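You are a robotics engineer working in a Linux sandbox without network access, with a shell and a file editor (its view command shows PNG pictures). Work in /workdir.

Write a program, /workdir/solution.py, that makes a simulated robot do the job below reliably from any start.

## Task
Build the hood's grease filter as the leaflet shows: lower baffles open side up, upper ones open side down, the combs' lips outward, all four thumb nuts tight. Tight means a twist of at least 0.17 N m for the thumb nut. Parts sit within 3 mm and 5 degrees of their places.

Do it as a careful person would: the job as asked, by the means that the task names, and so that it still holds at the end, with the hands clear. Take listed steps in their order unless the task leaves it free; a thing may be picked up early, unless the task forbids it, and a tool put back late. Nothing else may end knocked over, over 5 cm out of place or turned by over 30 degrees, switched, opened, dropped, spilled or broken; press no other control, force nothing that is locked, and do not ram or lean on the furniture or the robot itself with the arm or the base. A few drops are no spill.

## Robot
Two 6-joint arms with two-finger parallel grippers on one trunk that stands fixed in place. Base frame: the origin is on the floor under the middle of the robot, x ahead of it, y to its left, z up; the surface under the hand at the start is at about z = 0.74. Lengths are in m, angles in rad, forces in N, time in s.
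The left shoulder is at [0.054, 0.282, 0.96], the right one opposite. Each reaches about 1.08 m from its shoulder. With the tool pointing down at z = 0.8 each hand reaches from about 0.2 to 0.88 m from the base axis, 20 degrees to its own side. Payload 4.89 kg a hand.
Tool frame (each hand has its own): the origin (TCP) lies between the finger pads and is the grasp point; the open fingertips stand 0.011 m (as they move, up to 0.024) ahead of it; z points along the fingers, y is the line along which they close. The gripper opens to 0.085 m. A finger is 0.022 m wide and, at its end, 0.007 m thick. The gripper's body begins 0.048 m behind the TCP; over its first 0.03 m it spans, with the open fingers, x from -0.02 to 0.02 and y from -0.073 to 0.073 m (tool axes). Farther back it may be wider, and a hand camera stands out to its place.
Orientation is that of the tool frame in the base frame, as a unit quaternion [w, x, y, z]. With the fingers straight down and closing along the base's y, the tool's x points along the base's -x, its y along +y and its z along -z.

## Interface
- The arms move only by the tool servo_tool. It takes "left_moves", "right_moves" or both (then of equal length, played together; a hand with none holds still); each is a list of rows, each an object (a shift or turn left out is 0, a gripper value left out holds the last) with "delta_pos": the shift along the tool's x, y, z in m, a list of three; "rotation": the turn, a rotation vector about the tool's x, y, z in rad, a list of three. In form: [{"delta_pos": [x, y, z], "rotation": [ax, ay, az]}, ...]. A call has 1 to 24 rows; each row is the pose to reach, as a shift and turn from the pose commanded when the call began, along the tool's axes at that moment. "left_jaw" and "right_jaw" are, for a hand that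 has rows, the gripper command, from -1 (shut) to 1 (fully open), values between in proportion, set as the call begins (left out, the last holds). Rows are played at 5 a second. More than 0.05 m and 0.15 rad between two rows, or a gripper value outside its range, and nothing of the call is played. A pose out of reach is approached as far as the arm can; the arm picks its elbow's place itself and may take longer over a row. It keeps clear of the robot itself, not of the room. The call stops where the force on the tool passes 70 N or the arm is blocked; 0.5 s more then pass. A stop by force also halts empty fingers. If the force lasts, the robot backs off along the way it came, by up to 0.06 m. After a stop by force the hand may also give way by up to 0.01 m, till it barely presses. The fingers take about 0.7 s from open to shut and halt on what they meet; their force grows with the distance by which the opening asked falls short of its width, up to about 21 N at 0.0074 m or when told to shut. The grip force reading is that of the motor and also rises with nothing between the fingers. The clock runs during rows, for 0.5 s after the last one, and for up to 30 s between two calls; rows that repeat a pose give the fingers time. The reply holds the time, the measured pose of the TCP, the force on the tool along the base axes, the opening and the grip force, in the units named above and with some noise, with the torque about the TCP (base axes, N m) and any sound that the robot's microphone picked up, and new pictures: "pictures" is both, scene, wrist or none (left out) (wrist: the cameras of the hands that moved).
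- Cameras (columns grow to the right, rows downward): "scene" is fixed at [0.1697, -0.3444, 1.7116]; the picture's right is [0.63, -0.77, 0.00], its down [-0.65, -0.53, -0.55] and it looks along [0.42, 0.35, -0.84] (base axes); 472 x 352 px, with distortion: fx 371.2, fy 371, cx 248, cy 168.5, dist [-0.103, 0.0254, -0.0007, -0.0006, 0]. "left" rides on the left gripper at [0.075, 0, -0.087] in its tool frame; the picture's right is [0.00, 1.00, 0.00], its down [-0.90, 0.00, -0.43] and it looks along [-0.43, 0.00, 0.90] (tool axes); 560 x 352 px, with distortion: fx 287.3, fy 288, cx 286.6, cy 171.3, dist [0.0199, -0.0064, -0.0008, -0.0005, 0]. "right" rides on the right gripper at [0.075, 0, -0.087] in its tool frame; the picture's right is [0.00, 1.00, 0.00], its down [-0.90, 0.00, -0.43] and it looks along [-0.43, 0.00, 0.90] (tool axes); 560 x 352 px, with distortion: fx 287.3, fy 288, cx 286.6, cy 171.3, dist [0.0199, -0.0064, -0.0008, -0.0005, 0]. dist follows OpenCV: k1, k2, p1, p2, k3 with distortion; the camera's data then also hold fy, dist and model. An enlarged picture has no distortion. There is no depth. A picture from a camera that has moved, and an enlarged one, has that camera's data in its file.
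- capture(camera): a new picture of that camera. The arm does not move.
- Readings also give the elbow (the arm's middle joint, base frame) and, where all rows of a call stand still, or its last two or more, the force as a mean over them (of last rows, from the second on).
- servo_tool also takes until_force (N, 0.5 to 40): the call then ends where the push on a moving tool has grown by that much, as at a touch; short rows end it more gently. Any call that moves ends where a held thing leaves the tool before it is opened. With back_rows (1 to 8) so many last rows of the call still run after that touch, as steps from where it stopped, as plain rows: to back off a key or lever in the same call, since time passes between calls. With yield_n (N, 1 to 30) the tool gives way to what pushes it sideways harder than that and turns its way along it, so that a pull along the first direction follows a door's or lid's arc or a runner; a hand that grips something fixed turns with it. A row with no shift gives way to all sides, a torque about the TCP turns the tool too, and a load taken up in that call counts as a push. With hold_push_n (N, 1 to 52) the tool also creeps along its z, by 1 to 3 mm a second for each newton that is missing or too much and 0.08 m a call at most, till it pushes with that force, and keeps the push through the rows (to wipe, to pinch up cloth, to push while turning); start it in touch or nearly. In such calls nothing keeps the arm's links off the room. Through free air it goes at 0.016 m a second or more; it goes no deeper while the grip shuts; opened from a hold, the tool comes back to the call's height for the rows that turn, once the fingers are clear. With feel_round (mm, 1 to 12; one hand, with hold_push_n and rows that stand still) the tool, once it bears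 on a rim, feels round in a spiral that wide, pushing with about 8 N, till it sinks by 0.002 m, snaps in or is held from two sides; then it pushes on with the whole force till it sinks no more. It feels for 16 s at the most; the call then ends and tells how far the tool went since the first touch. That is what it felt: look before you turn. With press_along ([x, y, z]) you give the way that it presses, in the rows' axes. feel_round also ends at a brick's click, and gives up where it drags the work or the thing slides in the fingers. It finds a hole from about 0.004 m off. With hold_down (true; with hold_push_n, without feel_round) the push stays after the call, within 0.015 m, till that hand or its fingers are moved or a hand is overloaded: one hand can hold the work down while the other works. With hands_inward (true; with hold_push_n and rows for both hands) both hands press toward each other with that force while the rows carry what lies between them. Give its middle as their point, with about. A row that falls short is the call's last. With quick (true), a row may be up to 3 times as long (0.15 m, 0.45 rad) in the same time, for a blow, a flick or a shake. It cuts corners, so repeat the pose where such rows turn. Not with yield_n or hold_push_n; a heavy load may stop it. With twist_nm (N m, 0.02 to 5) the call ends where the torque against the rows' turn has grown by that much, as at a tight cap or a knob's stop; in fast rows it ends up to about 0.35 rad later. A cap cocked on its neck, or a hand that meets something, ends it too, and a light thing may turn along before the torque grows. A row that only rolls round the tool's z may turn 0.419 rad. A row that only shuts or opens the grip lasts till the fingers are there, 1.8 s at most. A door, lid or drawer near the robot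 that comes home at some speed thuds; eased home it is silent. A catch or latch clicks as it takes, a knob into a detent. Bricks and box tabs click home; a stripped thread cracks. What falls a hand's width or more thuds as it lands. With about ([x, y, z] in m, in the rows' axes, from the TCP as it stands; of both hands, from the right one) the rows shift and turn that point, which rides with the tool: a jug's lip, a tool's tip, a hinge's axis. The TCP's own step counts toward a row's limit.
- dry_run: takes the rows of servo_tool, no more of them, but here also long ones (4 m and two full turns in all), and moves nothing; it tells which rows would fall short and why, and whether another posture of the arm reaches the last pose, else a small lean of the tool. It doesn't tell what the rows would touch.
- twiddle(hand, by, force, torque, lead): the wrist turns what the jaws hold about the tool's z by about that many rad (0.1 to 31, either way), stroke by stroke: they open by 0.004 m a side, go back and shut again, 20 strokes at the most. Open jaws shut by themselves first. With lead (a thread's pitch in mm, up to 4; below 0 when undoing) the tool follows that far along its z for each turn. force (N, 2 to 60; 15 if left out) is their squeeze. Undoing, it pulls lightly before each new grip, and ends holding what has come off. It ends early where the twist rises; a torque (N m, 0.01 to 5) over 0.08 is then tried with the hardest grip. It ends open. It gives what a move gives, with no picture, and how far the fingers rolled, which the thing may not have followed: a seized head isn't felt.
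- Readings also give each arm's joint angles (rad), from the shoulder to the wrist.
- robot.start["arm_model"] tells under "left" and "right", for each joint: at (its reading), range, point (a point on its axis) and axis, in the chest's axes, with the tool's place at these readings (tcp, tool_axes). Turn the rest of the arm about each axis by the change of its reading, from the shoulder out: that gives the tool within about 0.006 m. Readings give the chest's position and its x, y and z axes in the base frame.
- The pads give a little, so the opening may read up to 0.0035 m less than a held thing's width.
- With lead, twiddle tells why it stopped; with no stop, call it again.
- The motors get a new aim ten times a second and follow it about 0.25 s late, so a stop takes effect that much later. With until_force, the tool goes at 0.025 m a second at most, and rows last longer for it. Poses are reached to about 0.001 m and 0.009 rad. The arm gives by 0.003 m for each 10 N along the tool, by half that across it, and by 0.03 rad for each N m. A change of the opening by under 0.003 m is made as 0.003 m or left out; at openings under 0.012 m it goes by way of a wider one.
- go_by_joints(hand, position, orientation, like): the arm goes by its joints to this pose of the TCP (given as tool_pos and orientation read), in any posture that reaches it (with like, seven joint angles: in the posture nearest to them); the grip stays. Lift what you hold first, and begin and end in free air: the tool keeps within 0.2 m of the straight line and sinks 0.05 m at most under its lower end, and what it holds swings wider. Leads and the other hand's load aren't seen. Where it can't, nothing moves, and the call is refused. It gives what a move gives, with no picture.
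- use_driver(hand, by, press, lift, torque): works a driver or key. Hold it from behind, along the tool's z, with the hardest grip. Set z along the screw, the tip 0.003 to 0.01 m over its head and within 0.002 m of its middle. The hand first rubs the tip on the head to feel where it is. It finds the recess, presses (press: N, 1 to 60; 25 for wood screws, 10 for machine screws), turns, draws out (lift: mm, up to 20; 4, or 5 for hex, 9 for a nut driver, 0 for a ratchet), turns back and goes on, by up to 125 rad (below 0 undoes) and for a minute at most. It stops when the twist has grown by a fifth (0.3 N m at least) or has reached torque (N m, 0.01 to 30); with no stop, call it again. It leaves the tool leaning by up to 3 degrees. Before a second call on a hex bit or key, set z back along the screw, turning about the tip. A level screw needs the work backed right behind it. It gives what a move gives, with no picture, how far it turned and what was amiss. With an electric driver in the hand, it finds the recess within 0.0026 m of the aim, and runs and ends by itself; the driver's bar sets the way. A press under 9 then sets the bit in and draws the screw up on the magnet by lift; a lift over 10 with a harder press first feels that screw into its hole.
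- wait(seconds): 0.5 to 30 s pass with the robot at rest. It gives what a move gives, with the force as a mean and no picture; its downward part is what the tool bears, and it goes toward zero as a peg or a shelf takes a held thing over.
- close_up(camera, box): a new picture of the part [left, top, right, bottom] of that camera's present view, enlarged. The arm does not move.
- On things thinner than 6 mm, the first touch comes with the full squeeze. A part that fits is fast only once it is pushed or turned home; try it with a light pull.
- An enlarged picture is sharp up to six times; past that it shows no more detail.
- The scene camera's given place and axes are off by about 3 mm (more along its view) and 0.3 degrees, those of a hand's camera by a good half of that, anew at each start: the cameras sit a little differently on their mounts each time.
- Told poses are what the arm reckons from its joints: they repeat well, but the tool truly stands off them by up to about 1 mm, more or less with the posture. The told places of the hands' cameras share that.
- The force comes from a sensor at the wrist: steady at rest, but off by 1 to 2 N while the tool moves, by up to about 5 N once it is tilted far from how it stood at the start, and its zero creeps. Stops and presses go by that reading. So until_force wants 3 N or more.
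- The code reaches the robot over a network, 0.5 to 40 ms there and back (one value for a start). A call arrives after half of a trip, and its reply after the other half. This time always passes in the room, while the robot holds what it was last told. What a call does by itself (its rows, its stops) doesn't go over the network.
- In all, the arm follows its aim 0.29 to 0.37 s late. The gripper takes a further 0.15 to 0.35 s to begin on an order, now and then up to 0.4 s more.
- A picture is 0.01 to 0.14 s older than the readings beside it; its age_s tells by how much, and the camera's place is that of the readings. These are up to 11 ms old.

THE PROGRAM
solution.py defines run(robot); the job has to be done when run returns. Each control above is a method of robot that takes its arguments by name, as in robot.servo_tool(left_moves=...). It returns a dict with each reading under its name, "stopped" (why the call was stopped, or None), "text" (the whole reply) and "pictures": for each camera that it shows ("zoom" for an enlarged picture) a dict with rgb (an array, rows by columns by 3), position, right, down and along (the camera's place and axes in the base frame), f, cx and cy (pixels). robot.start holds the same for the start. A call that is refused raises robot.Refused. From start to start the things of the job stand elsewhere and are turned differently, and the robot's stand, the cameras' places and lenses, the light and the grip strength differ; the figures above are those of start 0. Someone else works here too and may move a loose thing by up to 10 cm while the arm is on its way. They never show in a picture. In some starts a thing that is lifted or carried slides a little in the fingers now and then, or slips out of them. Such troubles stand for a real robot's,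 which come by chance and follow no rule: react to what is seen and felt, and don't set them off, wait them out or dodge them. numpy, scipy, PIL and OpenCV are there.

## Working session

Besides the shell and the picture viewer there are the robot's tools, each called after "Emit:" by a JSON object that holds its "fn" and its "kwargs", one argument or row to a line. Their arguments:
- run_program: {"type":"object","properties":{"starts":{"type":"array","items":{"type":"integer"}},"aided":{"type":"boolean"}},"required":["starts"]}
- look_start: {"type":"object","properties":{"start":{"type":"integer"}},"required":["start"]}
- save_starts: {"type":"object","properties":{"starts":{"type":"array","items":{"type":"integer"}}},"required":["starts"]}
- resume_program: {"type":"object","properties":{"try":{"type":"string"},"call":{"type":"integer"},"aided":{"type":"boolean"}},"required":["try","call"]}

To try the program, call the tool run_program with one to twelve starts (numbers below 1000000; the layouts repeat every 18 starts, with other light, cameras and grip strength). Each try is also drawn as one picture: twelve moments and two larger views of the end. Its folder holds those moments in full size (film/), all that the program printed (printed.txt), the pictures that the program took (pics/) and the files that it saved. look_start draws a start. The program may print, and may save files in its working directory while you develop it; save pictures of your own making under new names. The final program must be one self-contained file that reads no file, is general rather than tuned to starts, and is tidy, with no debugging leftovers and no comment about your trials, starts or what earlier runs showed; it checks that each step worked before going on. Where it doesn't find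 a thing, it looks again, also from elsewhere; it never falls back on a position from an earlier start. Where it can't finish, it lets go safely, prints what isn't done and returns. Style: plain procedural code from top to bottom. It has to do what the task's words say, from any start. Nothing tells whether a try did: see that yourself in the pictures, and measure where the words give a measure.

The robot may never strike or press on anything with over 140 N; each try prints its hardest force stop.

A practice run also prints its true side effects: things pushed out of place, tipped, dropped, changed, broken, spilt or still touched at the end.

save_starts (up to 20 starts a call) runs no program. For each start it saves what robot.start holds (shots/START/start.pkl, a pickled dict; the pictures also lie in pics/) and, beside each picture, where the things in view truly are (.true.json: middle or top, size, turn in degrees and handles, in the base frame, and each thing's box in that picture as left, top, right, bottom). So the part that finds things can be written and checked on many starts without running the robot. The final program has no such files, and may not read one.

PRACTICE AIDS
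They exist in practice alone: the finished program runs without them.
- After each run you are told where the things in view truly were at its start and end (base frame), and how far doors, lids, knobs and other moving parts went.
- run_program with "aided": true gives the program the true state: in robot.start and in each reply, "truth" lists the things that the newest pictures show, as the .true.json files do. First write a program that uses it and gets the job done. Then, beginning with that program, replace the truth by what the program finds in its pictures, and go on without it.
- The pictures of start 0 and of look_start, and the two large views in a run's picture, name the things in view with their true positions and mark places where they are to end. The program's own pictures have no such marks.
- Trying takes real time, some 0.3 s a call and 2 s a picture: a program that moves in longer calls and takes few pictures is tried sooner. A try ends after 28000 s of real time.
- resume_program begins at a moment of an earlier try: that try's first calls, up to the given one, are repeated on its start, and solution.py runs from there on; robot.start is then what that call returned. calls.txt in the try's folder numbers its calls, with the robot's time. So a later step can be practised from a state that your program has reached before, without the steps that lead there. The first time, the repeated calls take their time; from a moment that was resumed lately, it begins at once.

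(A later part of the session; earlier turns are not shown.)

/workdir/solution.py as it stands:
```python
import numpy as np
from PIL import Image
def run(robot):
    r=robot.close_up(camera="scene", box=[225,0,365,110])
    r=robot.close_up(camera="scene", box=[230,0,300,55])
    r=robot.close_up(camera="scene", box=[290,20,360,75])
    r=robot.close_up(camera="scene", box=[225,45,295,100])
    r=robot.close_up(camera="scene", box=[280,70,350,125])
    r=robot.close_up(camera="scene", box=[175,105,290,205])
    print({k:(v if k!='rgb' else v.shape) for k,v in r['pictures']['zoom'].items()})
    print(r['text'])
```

Emit:
{"fn": "run_program", "kwargs": {
  "starts": [0]
}}

```text
start 0: the program ran to its end; ended at 0 s after 6 calls; force stops 0; side effects: none; picture: runs/002_start0/film.png
truly, at the start (base frame, m): grease filter frame middle [0.66, 0.13, 0.771], turned -90.0 degrees; baffle middle [0.616, 0.637, 0.753], turned -131.0 degrees; baffle middle [0.654, 0.517, 0.756], turned -87.0 degrees; baffle middle [0.657, 0.457, 0.756], turned -87.0 degrees; baffle middle [0.66, 0.397, 0.756], turned -87.0 degrees; baffle middle [0.663, 0.338, 0.756], turned -87.0 degrees; baffle middle [0.665, -0.117, 0.756], turned 90.0 degrees; baffle middle [0.665, -0.179, 0.756], turned 90.0 degrees; baffle middle [0.665, -0.241, 0.756], turned 90.0 degrees; baffle middle [0.665, -0.303, 0.756], turned 90.0 degrees; spacer comb middle [0.79, 0.464, 0.766], turned 93.0 degrees; clamp rail middle [0.807, 0.131, 0.76], turned -90.0 degrees; filter handle middle [0.665, -0.362, 0.767], turned 0.0 degrees; spacer comb middle [0.851, 0.467, 0.766], turned -87.0 degrees; clamp rail middle [0.863, 0.131, 0.76], turned -90.0 degrees; filter handle middle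 [0.665, -0.416, 0.767], turned 0.0 degrees
truly, at the end (base frame, m): grease filter frame middle [0.66, 0.13, 0.771], turned -90.0 degrees; baffle middle [0.616, 0.637, 0.753], turned -131.0 degrees; baffle middle [0.654, 0.517, 0.756], turned -87.0 degrees; baffle middle [0.657, 0.457, 0.756], turned -87.0 degrees; baffle middle [0.66, 0.397, 0.756], turned -87.0 degrees; baffle middle [0.663, 0.338, 0.756], turned -87.0 degrees; baffle middle [0.665, -0.117, 0.756], turned 90.0 degrees; baffle middle [0.665, -0.179, 0.756], turned 90.0 degrees; baffle middle [0.665, -0.241, 0.756], turned 90.0 degrees; baffle middle [0.665, -0.303, 0.756], turned 90.0 degrees; spacer comb middle [0.79, 0.464, 0.766], turned 93.0 degrees; clamp rail middle [0.807, 0.131, 0.76], turned -90.0 degrees; filter handle middle [0.665, -0.362, 0.767], turned 0.0 degrees; spacer comb middle [0.851, 0.467, 0.766], turned -87.0 degrees; clamp rail middle [0.863, 0.131, 0.76], turned -90.0 degrees; filter handle middle [0.665, -0.416, 0.767], turned 0.0 degrees
{'position': array([ 0.1697, -0.3444,  1.7116]), 'right': array([ 0.6347, -0.7728,  0.    ]), 'down': array([-0.6464, -0.5309, -0.548 ]), 'along': array([ 0.4235,  0.3478, -0.8365]), 'f': 1294.4, 'cx': 290.4, 'cy': 222.7, 'age_s': 0.022, 'rgb': (351, 472, 3)}
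3.49 times; it has an f, cx and cy of its own
```

```bash
cd /workdir; ls -R runs | head -40; cat runs/002_start0/calls.txt
```

```text
runs:
002_start0

runs/002_start0:
calls.txt
film
film.png
pics
printed.txt
solution.py

runs/002_start0/film:
00_0s.png
01_0s.png
02_0s.png
03_0s.png
04_0s.png
05_0s.png
06_0s.png
07_0s.png
08_0s.png
09_0s.png
10_0s.png
11_0s.png

runs/002_start0/pics:
000_left.json
000_left.png
000_right.json
000_right.png
000_scene.json
000_scene.png
001_zoom.json
001_zoom.png
002_zoom.json
002_zoom.png
003_zoom.json
003_zoom.png
004_zoom.json
004_zoom.png
1 0.0 s close_up
2 0.1 s close_up
3 0.1 s close_up
4 0.1 s close_up
5 0.1 s close_up
6 0.1 s close_up
```

View /workdir/runs/002_start0/pics/001_zoom.png

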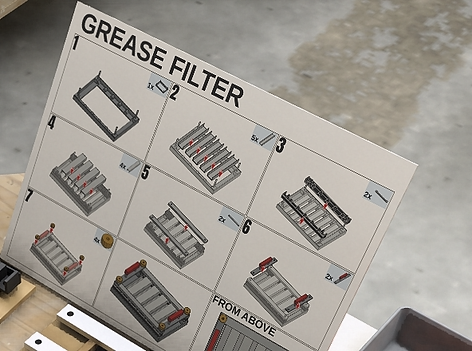

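View /workdir/runs/002_start0/film.png

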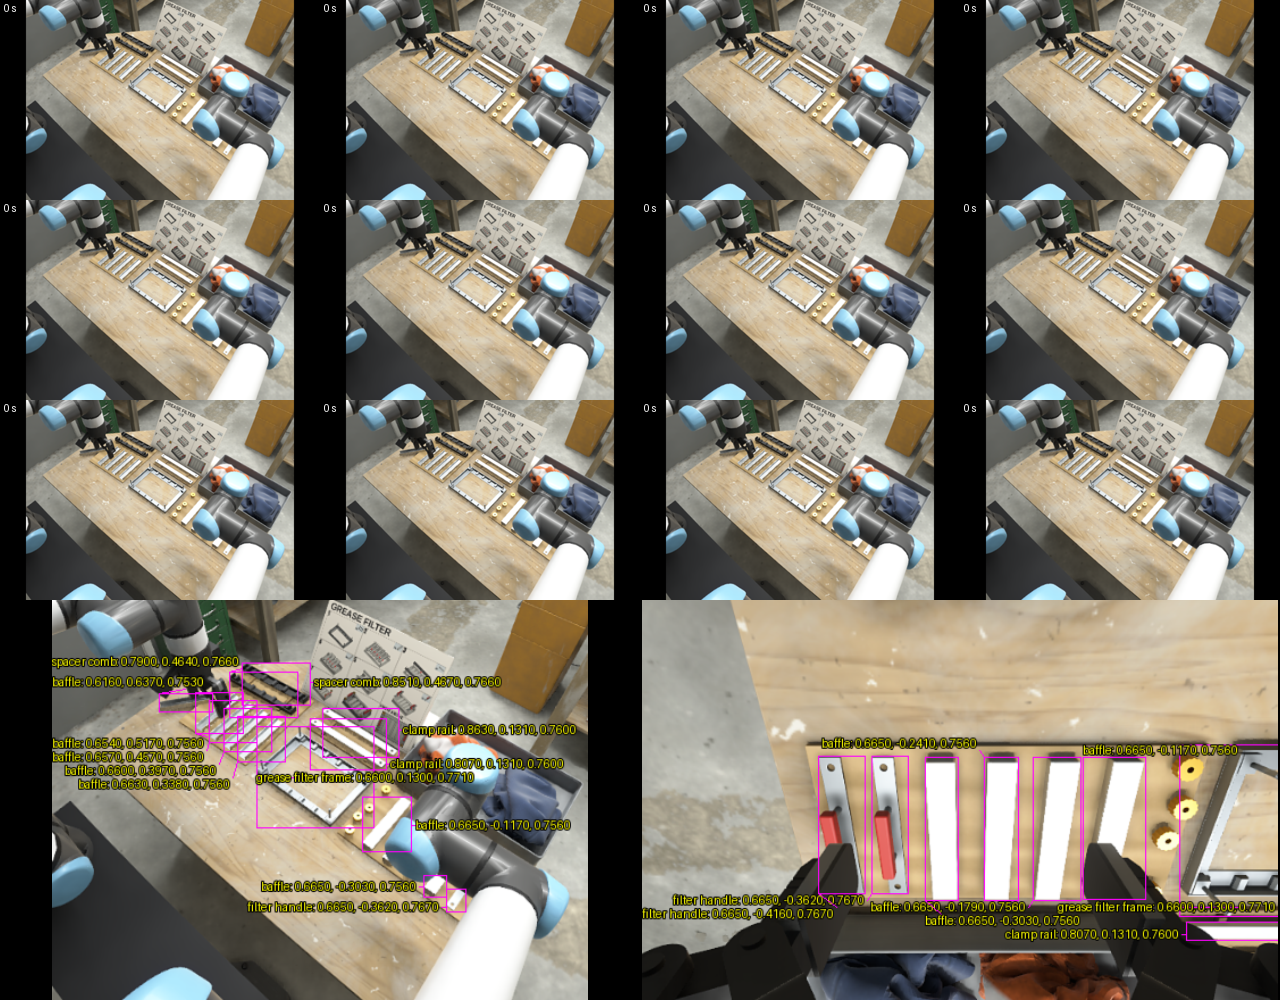

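View /workdir/runs/002_start0/pics/006_zoom.png

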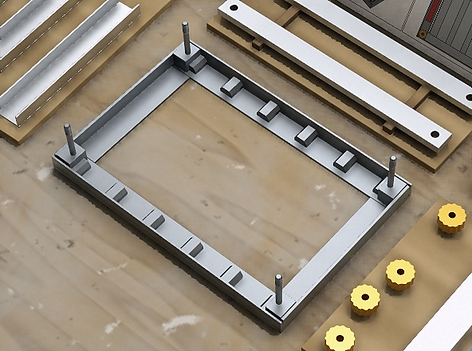

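```bash
cd /workdir; cat > devlib.py <<'E'
import numpy as np, cv2, pickle, json
from scipy.spatial.transform import Rotation as Rot
S={}
def note(r):
    for k,v in r.items():
        if k not in ('pictures','text'): S[k]=v
    return r
def pose(h):
    w,x,y,z=S[h+'_orientation']
    return np.array(S[h+'_tool_pos'],float), Rot.from_quat([x,y,z,w]).as_matrix()
def down(yaw=0.0,pitch=0.0):
    return Rot.from_euler('z',yaw).as_matrix()@Rot.from_euler('y',-pitch).as_matrix()@np.diag([-1.,1,-1])
def move(robot,h,p,R,step=0.04,turn=0.14,jaw=None,**kw):
    r=None
    for _ in range(6):
        p0,R0=pose(h)
        d=R0.T@(np.array(p)-p0); w=Rot.from_matrix(R0.T@R).as_rotvec()
        n=max(1,int(np.ceil(max(np.linalg.norm(d)/step,np.linalg.norm(w)/turn))))
        rows=[{'delta_pos':list(map(float,d*i/n)),'rotation':list(map(float,w*i/n))} for i in range(1,min(n,24)+1)]
        a={h+'_moves':rows}
        if jaw is not None: a[h+'_jaw']=jaw
        r=note(robot.servo_tool(**a,**kw))
        if n<=24 or r['stopped']: break
    if r['stopped']: print('STOP',r['stopped'])
    return r
PICS=[]
def keep(r,name):
    for c,p in r['pictures'].items():
        PICS.append((name,c,p,{k:v for k,v in S.items() if k!='arm_model'}))
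def dump():
    pickle.dump(PICS,open('pics.pkl','wb'))
E
cat > ex1.py <<'E'
def run(robot):
    note(robot.start)
    r=move(robot,'left',[0.80,0.13,1.02],down(0,0.6),pictures='wrist'); print(r['text']); keep(r,'leaf')
    r=move(robot,'left',[0.80,0.13,1.02],down(0,0.6)); print(r['text'])
    r=move(robot,'left',[0.78,0.13,1.0],down(0,1.1),pictures='wrist'); keep(r,'leaf2')
    r=move(robot,'left',[0.66,0.13,0.95],down(0,0),pictures='wrist'); keep(r,'frame')
    r=move(robot,'left',[0.72,0.13,0.95],down(0,-0.3),pictures='wrist'); keep(r,'frame')
    r=move(robot,'left',[0.82,0.46,0.9],down(0,0),pictures='wrist'); keep(r,'comb')
    dump()
E
cat devlib.py ex1.py > solution.py
```

```text
(no output)
```

Emit:
{"fn": "run_program", "kwargs": {
  "starts": [0]
}}

```text
start 0: the program ran to its end; ended at 11 s after 6 calls; force stops 0; side effects: none; picture: runs/003_start0/film.png
truly, at the start (base frame, m): grease filter frame middle [0.66, 0.13, 0.771], turned -90.0 degrees; baffle middle [0.616, 0.637, 0.753], turned -131.0 degrees; baffle middle [0.654, 0.517, 0.756], turned -87.0 degrees; baffle middle [0.657, 0.457, 0.756], turned -87.0 degrees; baffle middle [0.66, 0.397, 0.756], turned -87.0 degrees; baffle middle [0.663, 0.338, 0.756], turned -87.0 degrees; baffle middle [0.665, -0.117, 0.756], turned 90.0 degrees; baffle middle [0.665, -0.179, 0.756], turned 90.0 degrees; baffle middle [0.665, -0.241, 0.756], turned 90.0 degrees; baffle middle [0.665, -0.303, 0.756], turned 90.0 degrees; spacer comb middle [0.79, 0.464, 0.766], turned 93.0 degrees; clamp rail middle [0.807, 0.131, 0.76], turned -90.0 degrees; filter handle middle [0.665, -0.362, 0.767], turned 0.0 degrees; spacer comb middle [0.851, 0.467, 0.766], turned -87.0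 degrees; clamp rail middle [0.863, 0.131, 0.76], turned -90.0 degrees; filter handle middle [0.665, -0.416, 0.767], turned 0.0 degrees
truly, at the end (base frame, m): grease filter frame middle [0.66, 0.13, 0.771], turned -90.0 degrees; baffle middle [0.616, 0.637, 0.753], turned -131.0 degrees; baffle middle [0.654, 0.517, 0.756], turned -87.0 degrees; baffle middle [0.657, 0.457, 0.756], turned -87.0 degrees; baffle middle [0.66, 0.397, 0.756], turned -87.0 degrees; baffle middle [0.663, 0.338, 0.756], turned -87.0 degrees; baffle middle [0.665, -0.117, 0.756], turned 90.0 degrees; baffle middle [0.665, -0.179, 0.756], turned 90.0 degrees; baffle middle [0.665, -0.241, 0.756], turned 90.0 degrees; baffle middle [0.665, -0.303, 0.756], turned 90.0 degrees; spacer comb middle [0.79, 0.464, 0.766], turned 93.0 degrees; clamp rail middle [0.807, 0.131, 0.76], turned -90.0 degrees; filter handle middle [0.665, -0.362, 0.767], turned 0.0 degrees; spacer comb middle [0.851, 0.467, 0.766], turned -87.0 degrees; clamp rail middle [0.863, 0.131, 0.76], turned -90.0 degrees; filter handle middle [0.665, -0.416, 0.767], turned 0.0 degrees
t: 2.5
left_tool_pos: [0.8002, 0.1305, 1.0202]
left_orientation: [0.294, 0.001, 0.956, 0.001]
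left_contact_force: [0.3, 0.7, 0.1]
left_ft_torque: [-0.09, 0.02, -0.04]
left_grip_width: 0.0852
left_finger_force: 0.1
left_joint angles: [0.246, 0.532, 0.0, 1.463, 2.574, 1.709, 0.204]
left_elbow: [0.2669, 0.361, 1.3259]
right_tool_pos: [0.5424, -0.2751, 0.9799]
right_orientation: [0.0, 0.001, 1.0, 0.0]
right_contact_force: [0.3, 0.4, -0.1]
right_ft_torque: [-0.08, 0.04, 0.01]
right_grip_width: 0.0852
right_finger_force: 0.1
right_joint angles: [0.023, 0.068, 0.0, 1.93, 1.998, 1.571, 0.024]
right_elbow: [0.0892, -0.4118, 1.384]
left joints allow a turn about the tool's z of: [3.142, -2.793]
chest position: [-0.0, -0.0001, 0.9599]
chest axes: [[1.0, -0.0001, 0.0], [0.0001, 1.0, 0.0], [0.0, 0.0, 1.0]]
t: 3.4
left_tool_pos: [0.7999, 0.13, 1.0197]
left_orientation: [0.296, 0.001, 0.955, 0.0]
left_contact_force: [0.5, 0.9, 0.1]
left_ft_torque: [-0.12, 0.04, -0.05]
left_grip_width: 0.0852
left_finger_force: 0.1
left_joint angles: [0.246, 0.532, 0.0, 1.466, 2.583, 1.709, 0.204]
left_elbow: [0.2669, 0.361, 1.3259]
right_tool_pos: [0.5425, -0.275, 0.9799]
right_orientation: [0.0, 0.001, 1.0, 0.0]
right_contact_force: [0.2, 0.4, -0.1]
right_ft_torque: [-0.07, 0.03, 0.0]
right_grip_width: 0.0852
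right_finger_force: 0.0
right_joint angles: [0.023, 0.068, 0.0, 1.93, 1.998, 1.571, 0.024]
right_elbow: [0.0892, -0.4118, 1.384]
left joints allow a turn about the tool's z of: [3.142, -2.793]
chest position: [-0.0, -0.0001, 0.9599]
chest axes: [[1.0, 0.0, 0.0], [0.0, 1.0, 0.0], [0.0, 0.0, 1.0]]
```

```bash
cd /workdir; cat > mont.py <<'E'
import sys
from PIL import Image
out=sys.argv[1]; cols=int(sys.argv[2]); fs=sys.argv[3:]
ims=[]
for f in fs:
    rot=f.endswith('@'); f=f.rstrip('@'); im=Image.open(f).convert('RGB')
    ims.append(im.rotate(180) if rot else im)
w=max(i.width for i in ims); h=max(i.height for i in ims)
W=Image.new('RGB',(w*cols,h*((len(ims)+cols-1)//cols)))
for i,im in enumerate(ims): W.paste(im,((i%cols)*w,(i//cols)*h))
W.save(out)
E
ls runs/003_start0/pics runs/003_start0; python3 mont.py pics/m.png 2 runs/003_start0/pics/00[1-9]_left.png
```

```text
runs/003_start0:
calls.txt
film
film.png
pics
pics.pkl
printed.txt
solution.py

runs/003_start0/pics:
000_left.json
000_left.png
000_right.json
000_right.png
000_scene.json
000_scene.png
001_left.json
001_left.png
003_left.json
003_left.png
004_left.json
004_left.png
006_left.json
006_left.png
007_left.json
007_left.png
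```

View /workdir/pics/m.png

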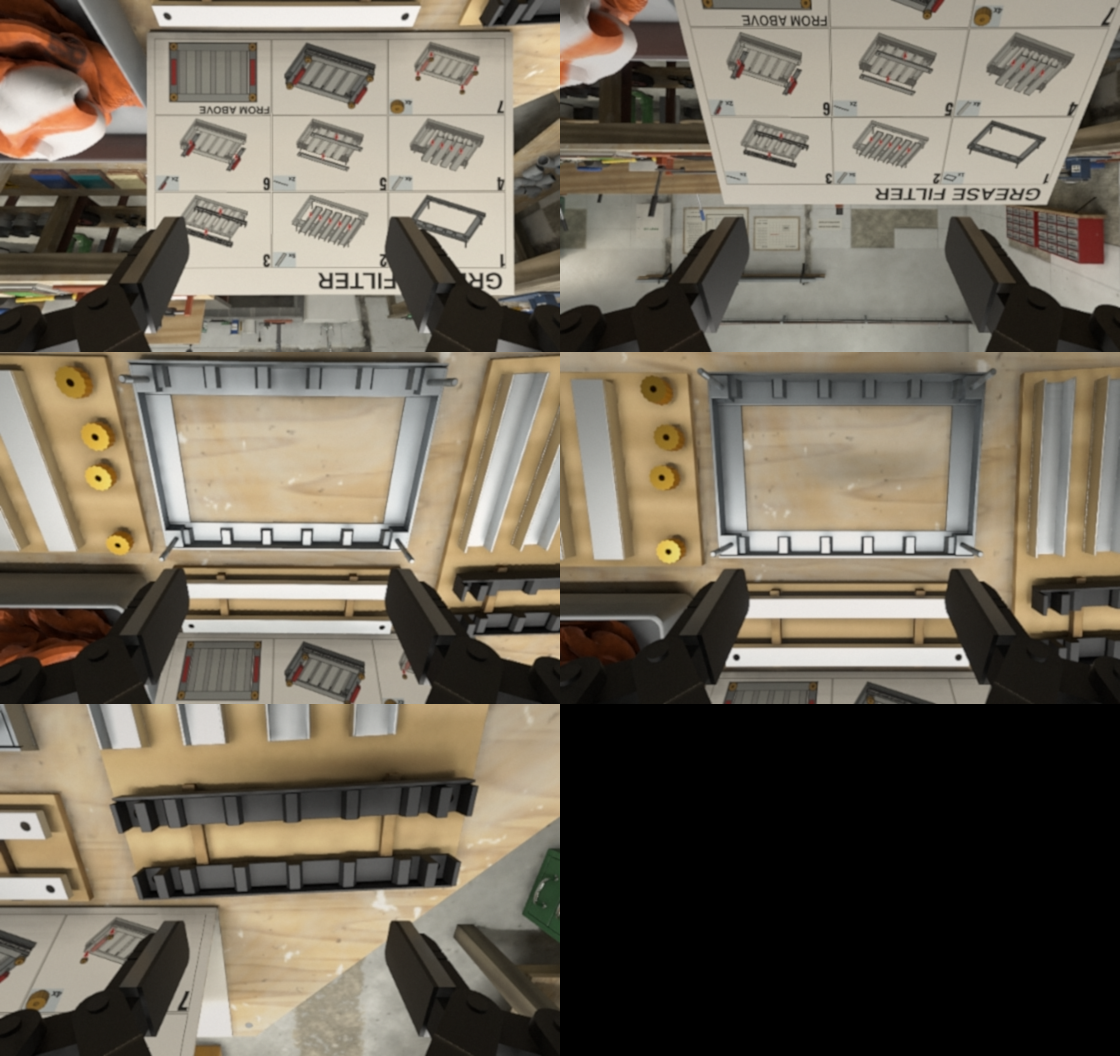

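```bash
cd /workdir; cat > ex2.py <<'E'
def proj(p,X):
    d=np.array(X)-p['position']; z=d@p['along']
    return np.array([p['cx']+p['f']*(d@p['right'])/z, p['cy']+p['f']*(d@p['down'])/z])
def zoom(robot,h,cam,X,wid,name):
    u,v=proj(cam,X); hh=wid*352/560
    u=np.clip(u,wid/2,560-wid/2); v=np.clip(v,hh/2,352-hh/2)
    r=robot.close_up(camera=h,box=[float(u-wid/2),float(v-hh/2),float(u+wid/2),float(v+hh/2)]); keep(r,name)
def run(robot):
    note(robot.start)
    r=move(robot,'left',[0.80,0.13,1.05],down(0,0.5),pictures='wrist');
    r=move(robot,'left',[0.80,0.13,1.02],down(0,0.6),pictures='wrist'); keep(r,'leaf')
    for (u,v) in [(450,228),(330,228),(210,222),(450,152),(330,152),(210,152),(450,75),(330,75),(210,75)]:
        r=robot.close_up(camera='left',box=[u-63,v-40,u+63,v+40]); keep(r,'panel')
    r=move(robot,'left',[0.80,0.46,0.95],down(0,0))
    r=move(robot,'left',[0.84,0.46,0.92],down(0,-0.44),pictures='wrist'); keep(r,'combtop')
    cam=r['pictures']['left']
    for y in (0.36,0.46,0.57):
        zoom(robot,'left',cam,[0.82,y,0.766],180,'combtop')
    r=move(robot,'left',[0.72,0.46,0.82],down(0,0.6),pictures='wrist'); keep(r,'combside')
    cam=r['pictures']['left']
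    for y in (0.36,0.46,0.57):
        zoom(robot,'left',cam,[0.81,y,0.766],180,'combside')
    r=move(robot,'left',[0.70,0.13,0.95],down(0,-0.44),pictures='wrist'); keep(r,'frametop')
    cam=r['pictures']['left']
    for x in (0.58,0.74):
      for y in (0.03,0.13,0.23):
        zoom(robot,'left',cam,[x,y,0.76],140,'frametop')
    dump()
E
cat devlib.py ex2.py > solution.py
```

```text
(no output)
```

Emit:
{"fn": "run_program", "kwargs": {
  "starts": [0]
}}

```text
start 0: the program ran to its end; ended at 14 s after 27 calls; force stops 0; side effects: none; picture: runs/004_start0/film.png
truly, at the start (base frame, m): grease filter frame middle [0.66, 0.13, 0.771], turned -90.0 degrees; baffle middle [0.616, 0.637, 0.753], turned -131.0 degrees; baffle middle [0.654, 0.517, 0.756], turned -87.0 degrees; baffle middle [0.657, 0.457, 0.756], turned -87.0 degrees; baffle middle [0.66, 0.397, 0.756], turned -87.0 degrees; baffle middle [0.663, 0.338, 0.756], turned -87.0 degrees; baffle middle [0.665, -0.117, 0.756], turned 90.0 degrees; baffle middle [0.665, -0.179, 0.756], turned 90.0 degrees; baffle middle [0.665, -0.241, 0.756], turned 90.0 degrees; baffle middle [0.665, -0.303, 0.756], turned 90.0 degrees; spacer comb middle [0.79, 0.464, 0.766], turned 93.0 degrees; clamp rail middle [0.807, 0.131, 0.76], turned -90.0 degrees; filter handle middle [0.665, -0.362, 0.767], turned 0.0 degrees; spacer comb middle [0.851, 0.467, 0.766], turned -87.0 degrees; clamp rail middle [0.863, 0.131, 0.76], turned -90.0 degrees; filter handle middle [0.665, -0.416, 0.767], turned 0.0 degrees
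truly, at the end (base frame, m): grease filter frame middle [0.66, 0.13, 0.771], turned -90.0 degrees; baffle middle [0.616, 0.637, 0.753], turned -131.0 degrees; baffle middle [0.654, 0.517, 0.756], turned -87.0 degrees; baffle middle [0.657, 0.457, 0.756], turned -87.0 degrees; baffle middle [0.66, 0.397, 0.756], turned -87.0 degrees; baffle middle [0.663, 0.338, 0.756], turned -87.0 degrees; baffle middle [0.665, -0.117, 0.756], turned 90.0 degrees; baffle middle [0.665, -0.179, 0.756], turned 90.0 degrees; baffle middle [0.665, -0.241, 0.756], turned 90.0 degrees; baffle middle [0.665, -0.303, 0.756], turned 90.0 degrees; spacer comb middle [0.79, 0.464, 0.766], turned 93.0 degrees; clamp rail middle [0.807, 0.131, 0.76], turned -90.0 degrees; filter handle middle [0.665, -0.362, 0.767], turned 0.0 degrees; spacer comb middle [0.851, 0.467, 0.766], turned -87.0 degrees; clamp rail middle [0.863, 0.131, 0.76], turned -90.0 degrees; filter handle middle [0.665, -0.416, 0.767], turned 0.0 degrees
```

```bash
cd /workdir; cat > pm.py <<'E'
import sys,pickle,numpy as np
from PIL import Image
P=pickle.load(open(sys.argv[1]+'/pics.pkl','rb')); out=sys.argv[2]; cols=int(sys.argv[3]); names=sys.argv[4].split(',')
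ims=[p[2]['rgb'] for p in P if p[0] in names]
g=float(sys.argv[5]) if len(sys.argv)>5 else 1
ims=[Image.fromarray((255*(i[::-1,::-1]/255.)**g).astype('uint8')) for i in ims]
w=max(i.width for i in ims); h=max(i.height for i in ims)
W=Image.new('RGB',(w*cols,h*((len(ims)+cols-1)//cols)))
for i,im in enumerate(ims): W.paste(im,((i%cols)*w,(i//cols)*h))
W.save(out)
E
python3 pm.py runs/004_start0 pics/m.png 3 panel;python3 pm.py runs/004_start0 pics/m2.png 2 combtop,combside 0.6
```

```text
(no output)
```

View /workdir/pics/m.png

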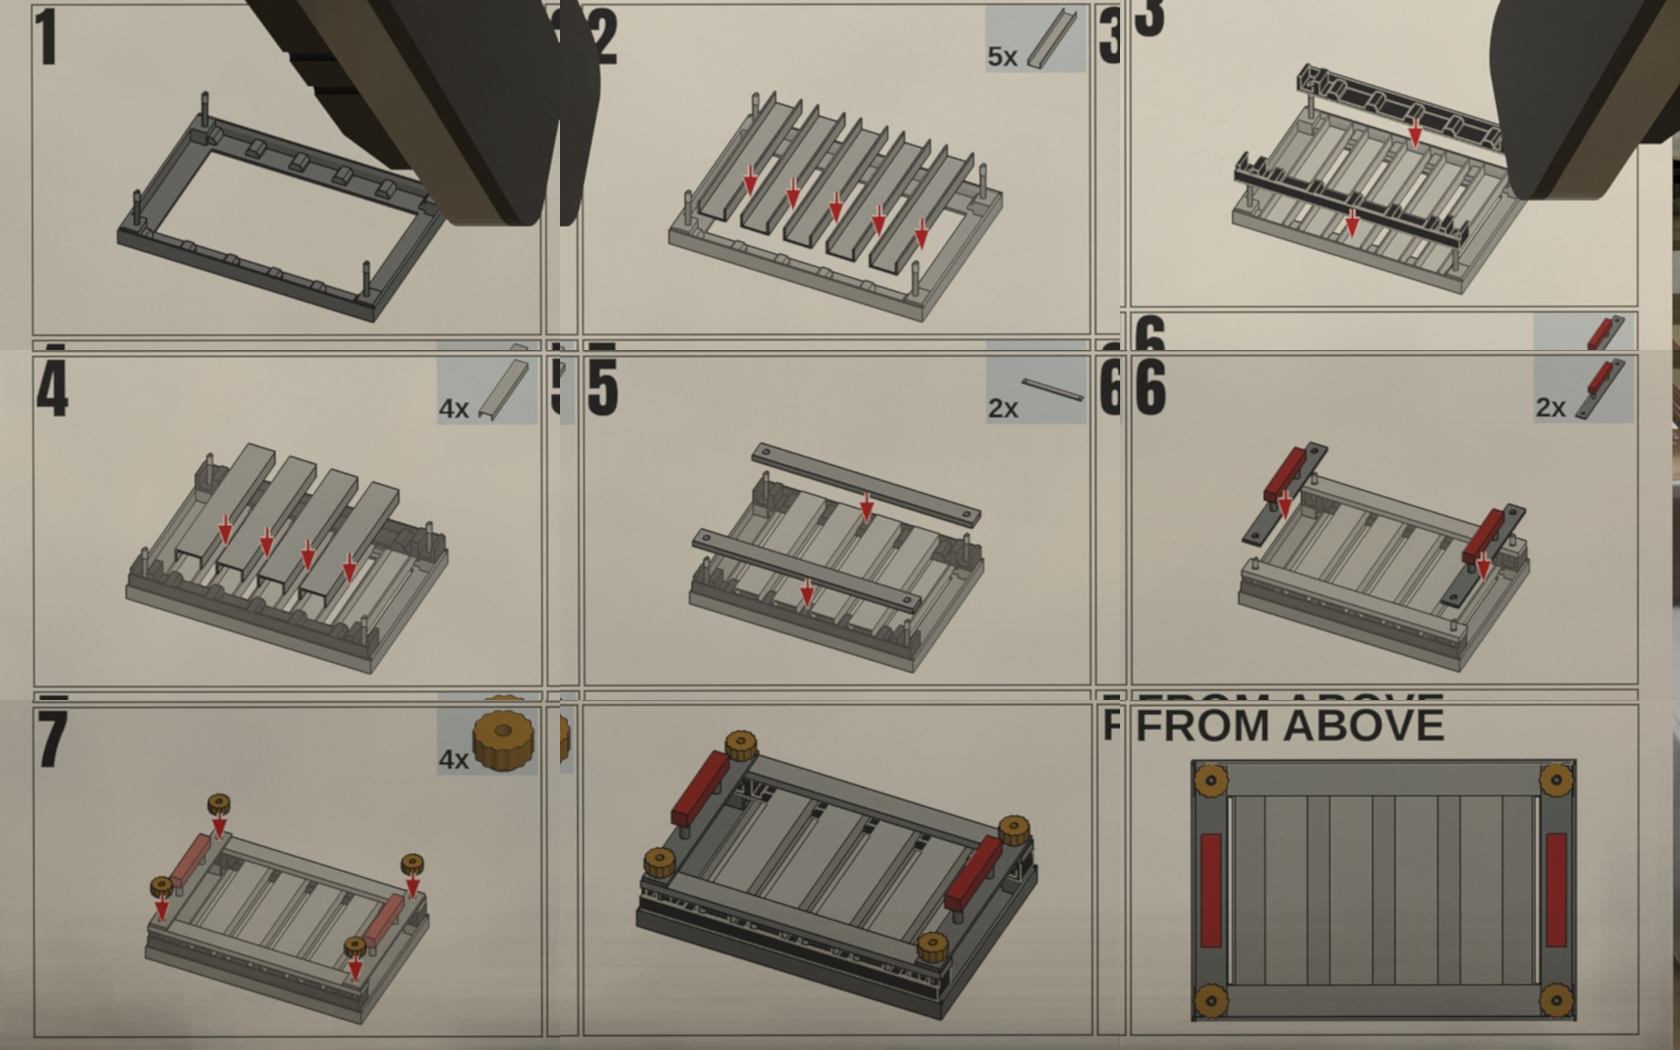

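View /workdir/pics/m2.png

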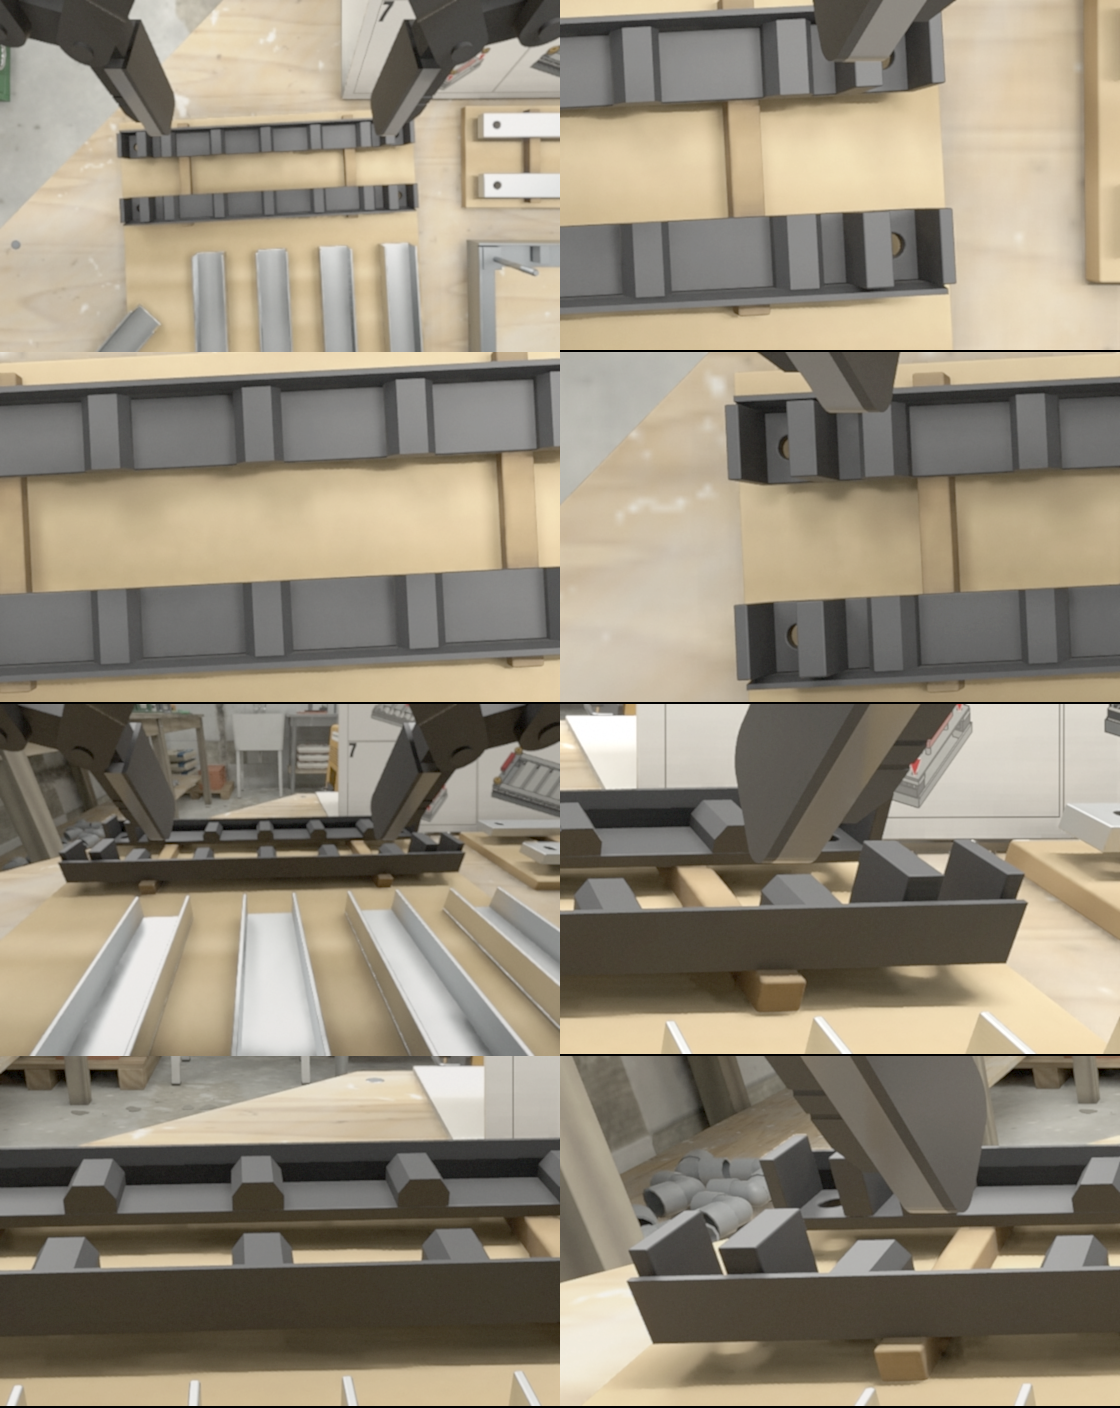

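```bash
cd /workdir; python3 pm.py runs/004_start0 pics/m.png 3 frametop 0.9
cat > ex3.py <<'E'
def proj(p,X):
    d=np.array(X)-p['position']; z=d@p['along']
    return np.array([p['cx']+p['f']*(d@p['right'])/z, p['cy']+p['f']*(d@p['down'])/z])
def zoom(robot,h,cam,X,wid,name):
    u,v=proj(cam,X); hh=wid*352/560
    u=np.clip(u,wid/2,560-wid/2); v=np.clip(v,hh/2,352-hh/2)
    r=robot.close_up(camera=h,box=[float(u-wid/2),float(v-hh/2),float(u+wid/2),float(v+hh/2)]); keep(r,name)
def view(robot,h,X,dist,yaw,pitch,name,wids,off=0.0):
    R=down(yaw,pitch)
    al=R@np.array([-0.43,0,0.903]); dn=R@np.array([-0.903,0,-0.43])
    c=np.array(X)-dist*al+off*dn
    p=c-R@np.array([0.075,0,-0.087])
    print(name,p)
    move(robot,h,p,R)
    r=move(robot,h,p,R,pictures='wrist'); keep(r,name)
    cam=r['pictures'][h]
    for w in wids:
        if np.isscalar(w): zoom(robot,h,cam,X,w,name)
        else: zoom(robot,h,cam,w[0],w[1],name)
def run(robot):
    note(robot.start)
    view(robot,'left',[0.737,0.25,0.77],0.2,0,0.5,'fcorner',[140],0.02)
    view(robot,'left',[0.737,0.25,0.77],0.2,0,-0.44,'fcorner',[140])
    view(robot,'left',[0.737,0.13,0.75],0.2,0,0.5,'fmid',[180],0.02)
    view(robot,'left',[0.737,0.13,0.75],0.2,0,-0.44,'fmid',[180])
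    view(robot,'left',[0.583,0.25,0.77],0.25,0,0.6,'fcorner2',[120],0.02)
    view(robot,'left',[0.583,0.25,0.77],0.2,0,-0.44,'fcorner2',[140])
    view(robot,'left',[0.807,0.25,0.764],0.2,0,-0.44,'rail',[140])
    view(robot,'left',[0.807,0.25,0.764],0.2,0,0.5,'rail',[140],0.02)
    view(robot,'left',[0.79,0.344,0.764],0.2,0,-0.44,'comb',[140])
    view(robot,'left',[0.79,0.584,0.764],0.2,0,-0.44,'comb',[140])
    view(robot,'left',[0.575,0.335,0.756],0.2,0,0.6,'baf',[140],0.02)
    view(robot,'left',[0.575,0.335,0.756],0.2,0,-0.44,'baf',[140])
    move(robot,'left',[0.55,0.4,1.0],down())
    view(robot,'right',[0.66,-0.06,0.756],0.2,0,-0.44,'nut',[140])
    view(robot,'right',[0.60,-0.06,0.756],0.2,0,0.5,'nut',[140],0.02)
    view(robot,'right',[0.665,-0.362,0.76],0.25,0,-0.44,'handle',[([0.6,-0.362,0.75],140),([0.7,-0.362,0.76],140)])
    move(robot,'right',[0.665,-0.35,1.0],down(-np.pi/2,0))
    view(robot,'right',[0.665,-0.362,0.76],0.25,-np.pi/2,0.3,'handle',[240,([0.6,-0.362,0.75],140)],0.02)
    dump()
E
cat devlib.py ex3.py > solution.py
```

```text
(no output)
```

View /workdir/pics/m.png

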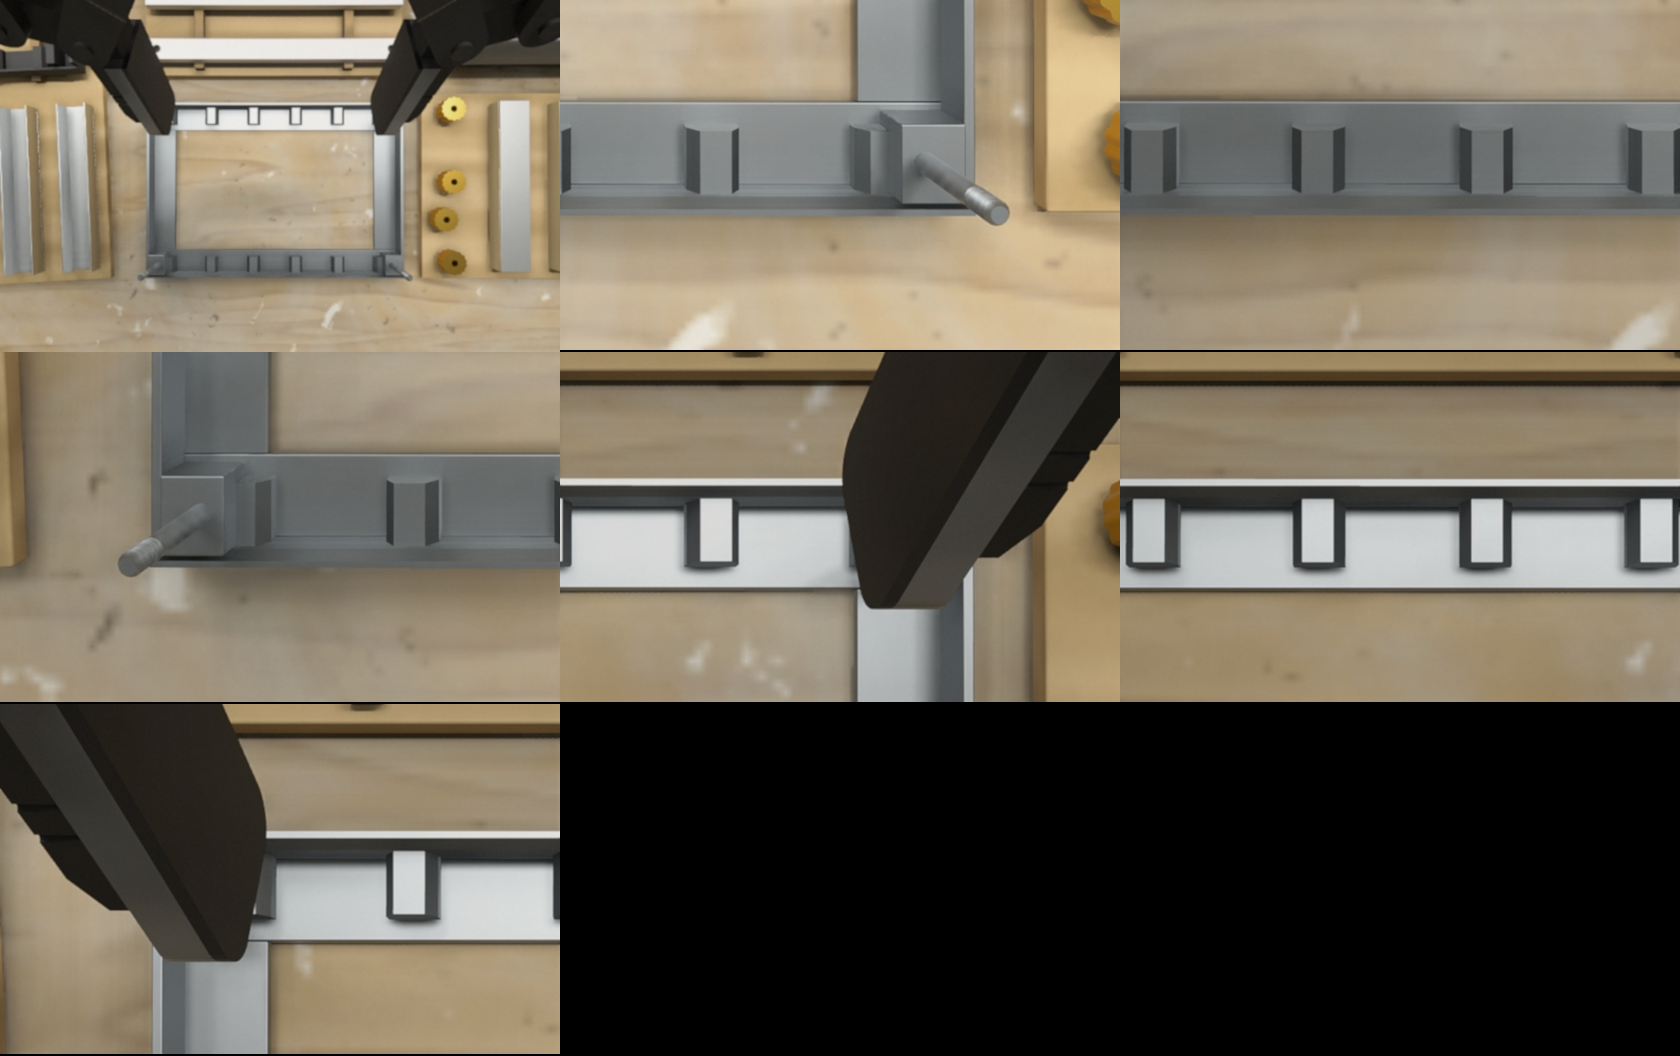

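Emit:
{"fn": "run_program", "kwargs": {
  "starts": [0]
}}

```text
start 0: the program ran to its end; ended at 56 s after 52 calls; force stops 0; side effects: none; picture: runs/005_start0/film.png
truly, at the start (base frame, m): grease filter frame middle [0.66, 0.13, 0.771], turned -90.0 degrees; baffle middle [0.616, 0.637, 0.753], turned -131.0 degrees; baffle middle [0.654, 0.517, 0.756], turned -87.0 degrees; baffle middle [0.657, 0.457, 0.756], turned -87.0 degrees; baffle middle [0.66, 0.397, 0.756], turned -87.0 degrees; baffle middle [0.663, 0.338, 0.756], turned -87.0 degrees; baffle middle [0.665, -0.117, 0.756], turned 90.0 degrees; baffle middle [0.665, -0.179, 0.756], turned 90.0 degrees; baffle middle [0.665, -0.241, 0.756], turned 90.0 degrees; baffle middle [0.665, -0.303, 0.756], turned 90.0 degrees; spacer comb middle [0.79, 0.464, 0.766], turned 93.0 degrees; clamp rail middle [0.807, 0.131, 0.76], turned -90.0 degrees; filter handle middle [0.665, -0.362, 0.767], turned 0.0 degrees; spacer comb middle [0.851, 0.467, 0.766], turned -87.0 degrees; clamp rail middle [0.863, 0.131, 0.76], turned -90.0 degrees; filter handle middle [0.665, -0.416, 0.767], turned 0.0 degrees
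truly, at the end (base frame, m): grease filter frame middle [0.66, 0.13, 0.771], turned -90.0 degrees; baffle middle [0.616, 0.637, 0.753], turned -131.0 degrees; baffle middle [0.654, 0.517, 0.756], turned -87.0 degrees; baffle middle [0.657, 0.457, 0.756], turned -87.0 degrees; baffle middle [0.66, 0.397, 0.756], turned -87.0 degrees; baffle middle [0.663, 0.338, 0.756], turned -87.0 degrees; baffle middle [0.665, -0.117, 0.756], turned 90.0 degrees; baffle middle [0.665, -0.179, 0.756], turned 90.0 degrees; baffle middle [0.665, -0.241, 0.756], turned 90.0 degrees; baffle middle [0.665, -0.303, 0.756], turned 90.0 degrees; spacer comb middle [0.79, 0.464, 0.766], turned 93.0 degrees; clamp rail middle [0.807, 0.131, 0.76], turned -90.0 degrees; filter handle middle [0.665, -0.362, 0.767], turned 0.0 degrees; spacer comb middle [0.851, 0.467, 0.766], turned -87.0 degrees; clamp rail middle [0.863, 0.131, 0.76], turned -90.0 degrees; filter handle middle [0.665, -0.416, 0.767], turned 0.0 degrees
fcorner [0.69419844 0.25       0.86307368]
fcorner [0.76691567 0.25       0.85937009]
fmid [0.69419844 0.13       0.84307368]
fmid [0.76691567 0.13       0.83937009]
fcorner2 [0.48788209 0.25       0.88345977]
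fcorner2 [0.61291567 0.25       0.85937009]
rail [0.83691567 0.25       0.85337009]
rail [0.76419844 0.25       0.85707368]
comb [0.81991567 0.344      0.85337009]
comb [0.81991567 0.584      0.85337009]
baf [0.52312041 0.335      0.84433568]
baf [0.60491567 0.335      0.84537009]
nut [ 0.68991567 -0.06        0.84537009]
nut [ 0.55719844 -0.06        0.84907368]
handle [ 0.69469467 -0.362       0.89937733]
handle [ 0.665      -0.30466004  0.89650152]
```

```bash
cd /workdir; cat > pm.py <<'E'
import sys,pickle,numpy as np
from PIL import Image
P=pickle.load(open(sys.argv[1]+'/pics.pkl','rb')); out=sys.argv[2]; cols=int(sys.argv[3]); names=sys.argv[4].split(',')
zo='zoom' in names
ims=[p[2]['rgb'] for p in P if p[0] in names and (not zo or p[1]=='zoom')]
print([i for i,p in enumerate(P) if p[0] in names and (not zo or p[1]=='zoom')])
g=float(sys.argv[5]) if len(sys.argv)>5 else 1
ims=[Image.fromarray((255*(i/255.)**g).astype('uint8')) for i in ims]
w=max(i.width for i in ims); h=max(i.height for i in ims)
W=Image.new('RGB',(w*cols,h*((len(ims)+cols-1)//cols)))
for i,im in enumerate(ims): W.paste(im,((i%cols)*w,(i//cols)*h))
W.save(out)
E
python3 pm.py runs/005_start0 pics/m.png 3 zoom,fcorner,fmid,fcorner2,rail,comb 0.8;python3 pm.py runs/005_start0 pics/m2.png 3 zoom,baf,nut,handle 0.9
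```

```text
[1, 3, 5, 7, 9, 11, 13, 15, 17, 19]
[21, 23, 25, 27, 29, 30, 32, 33]
```

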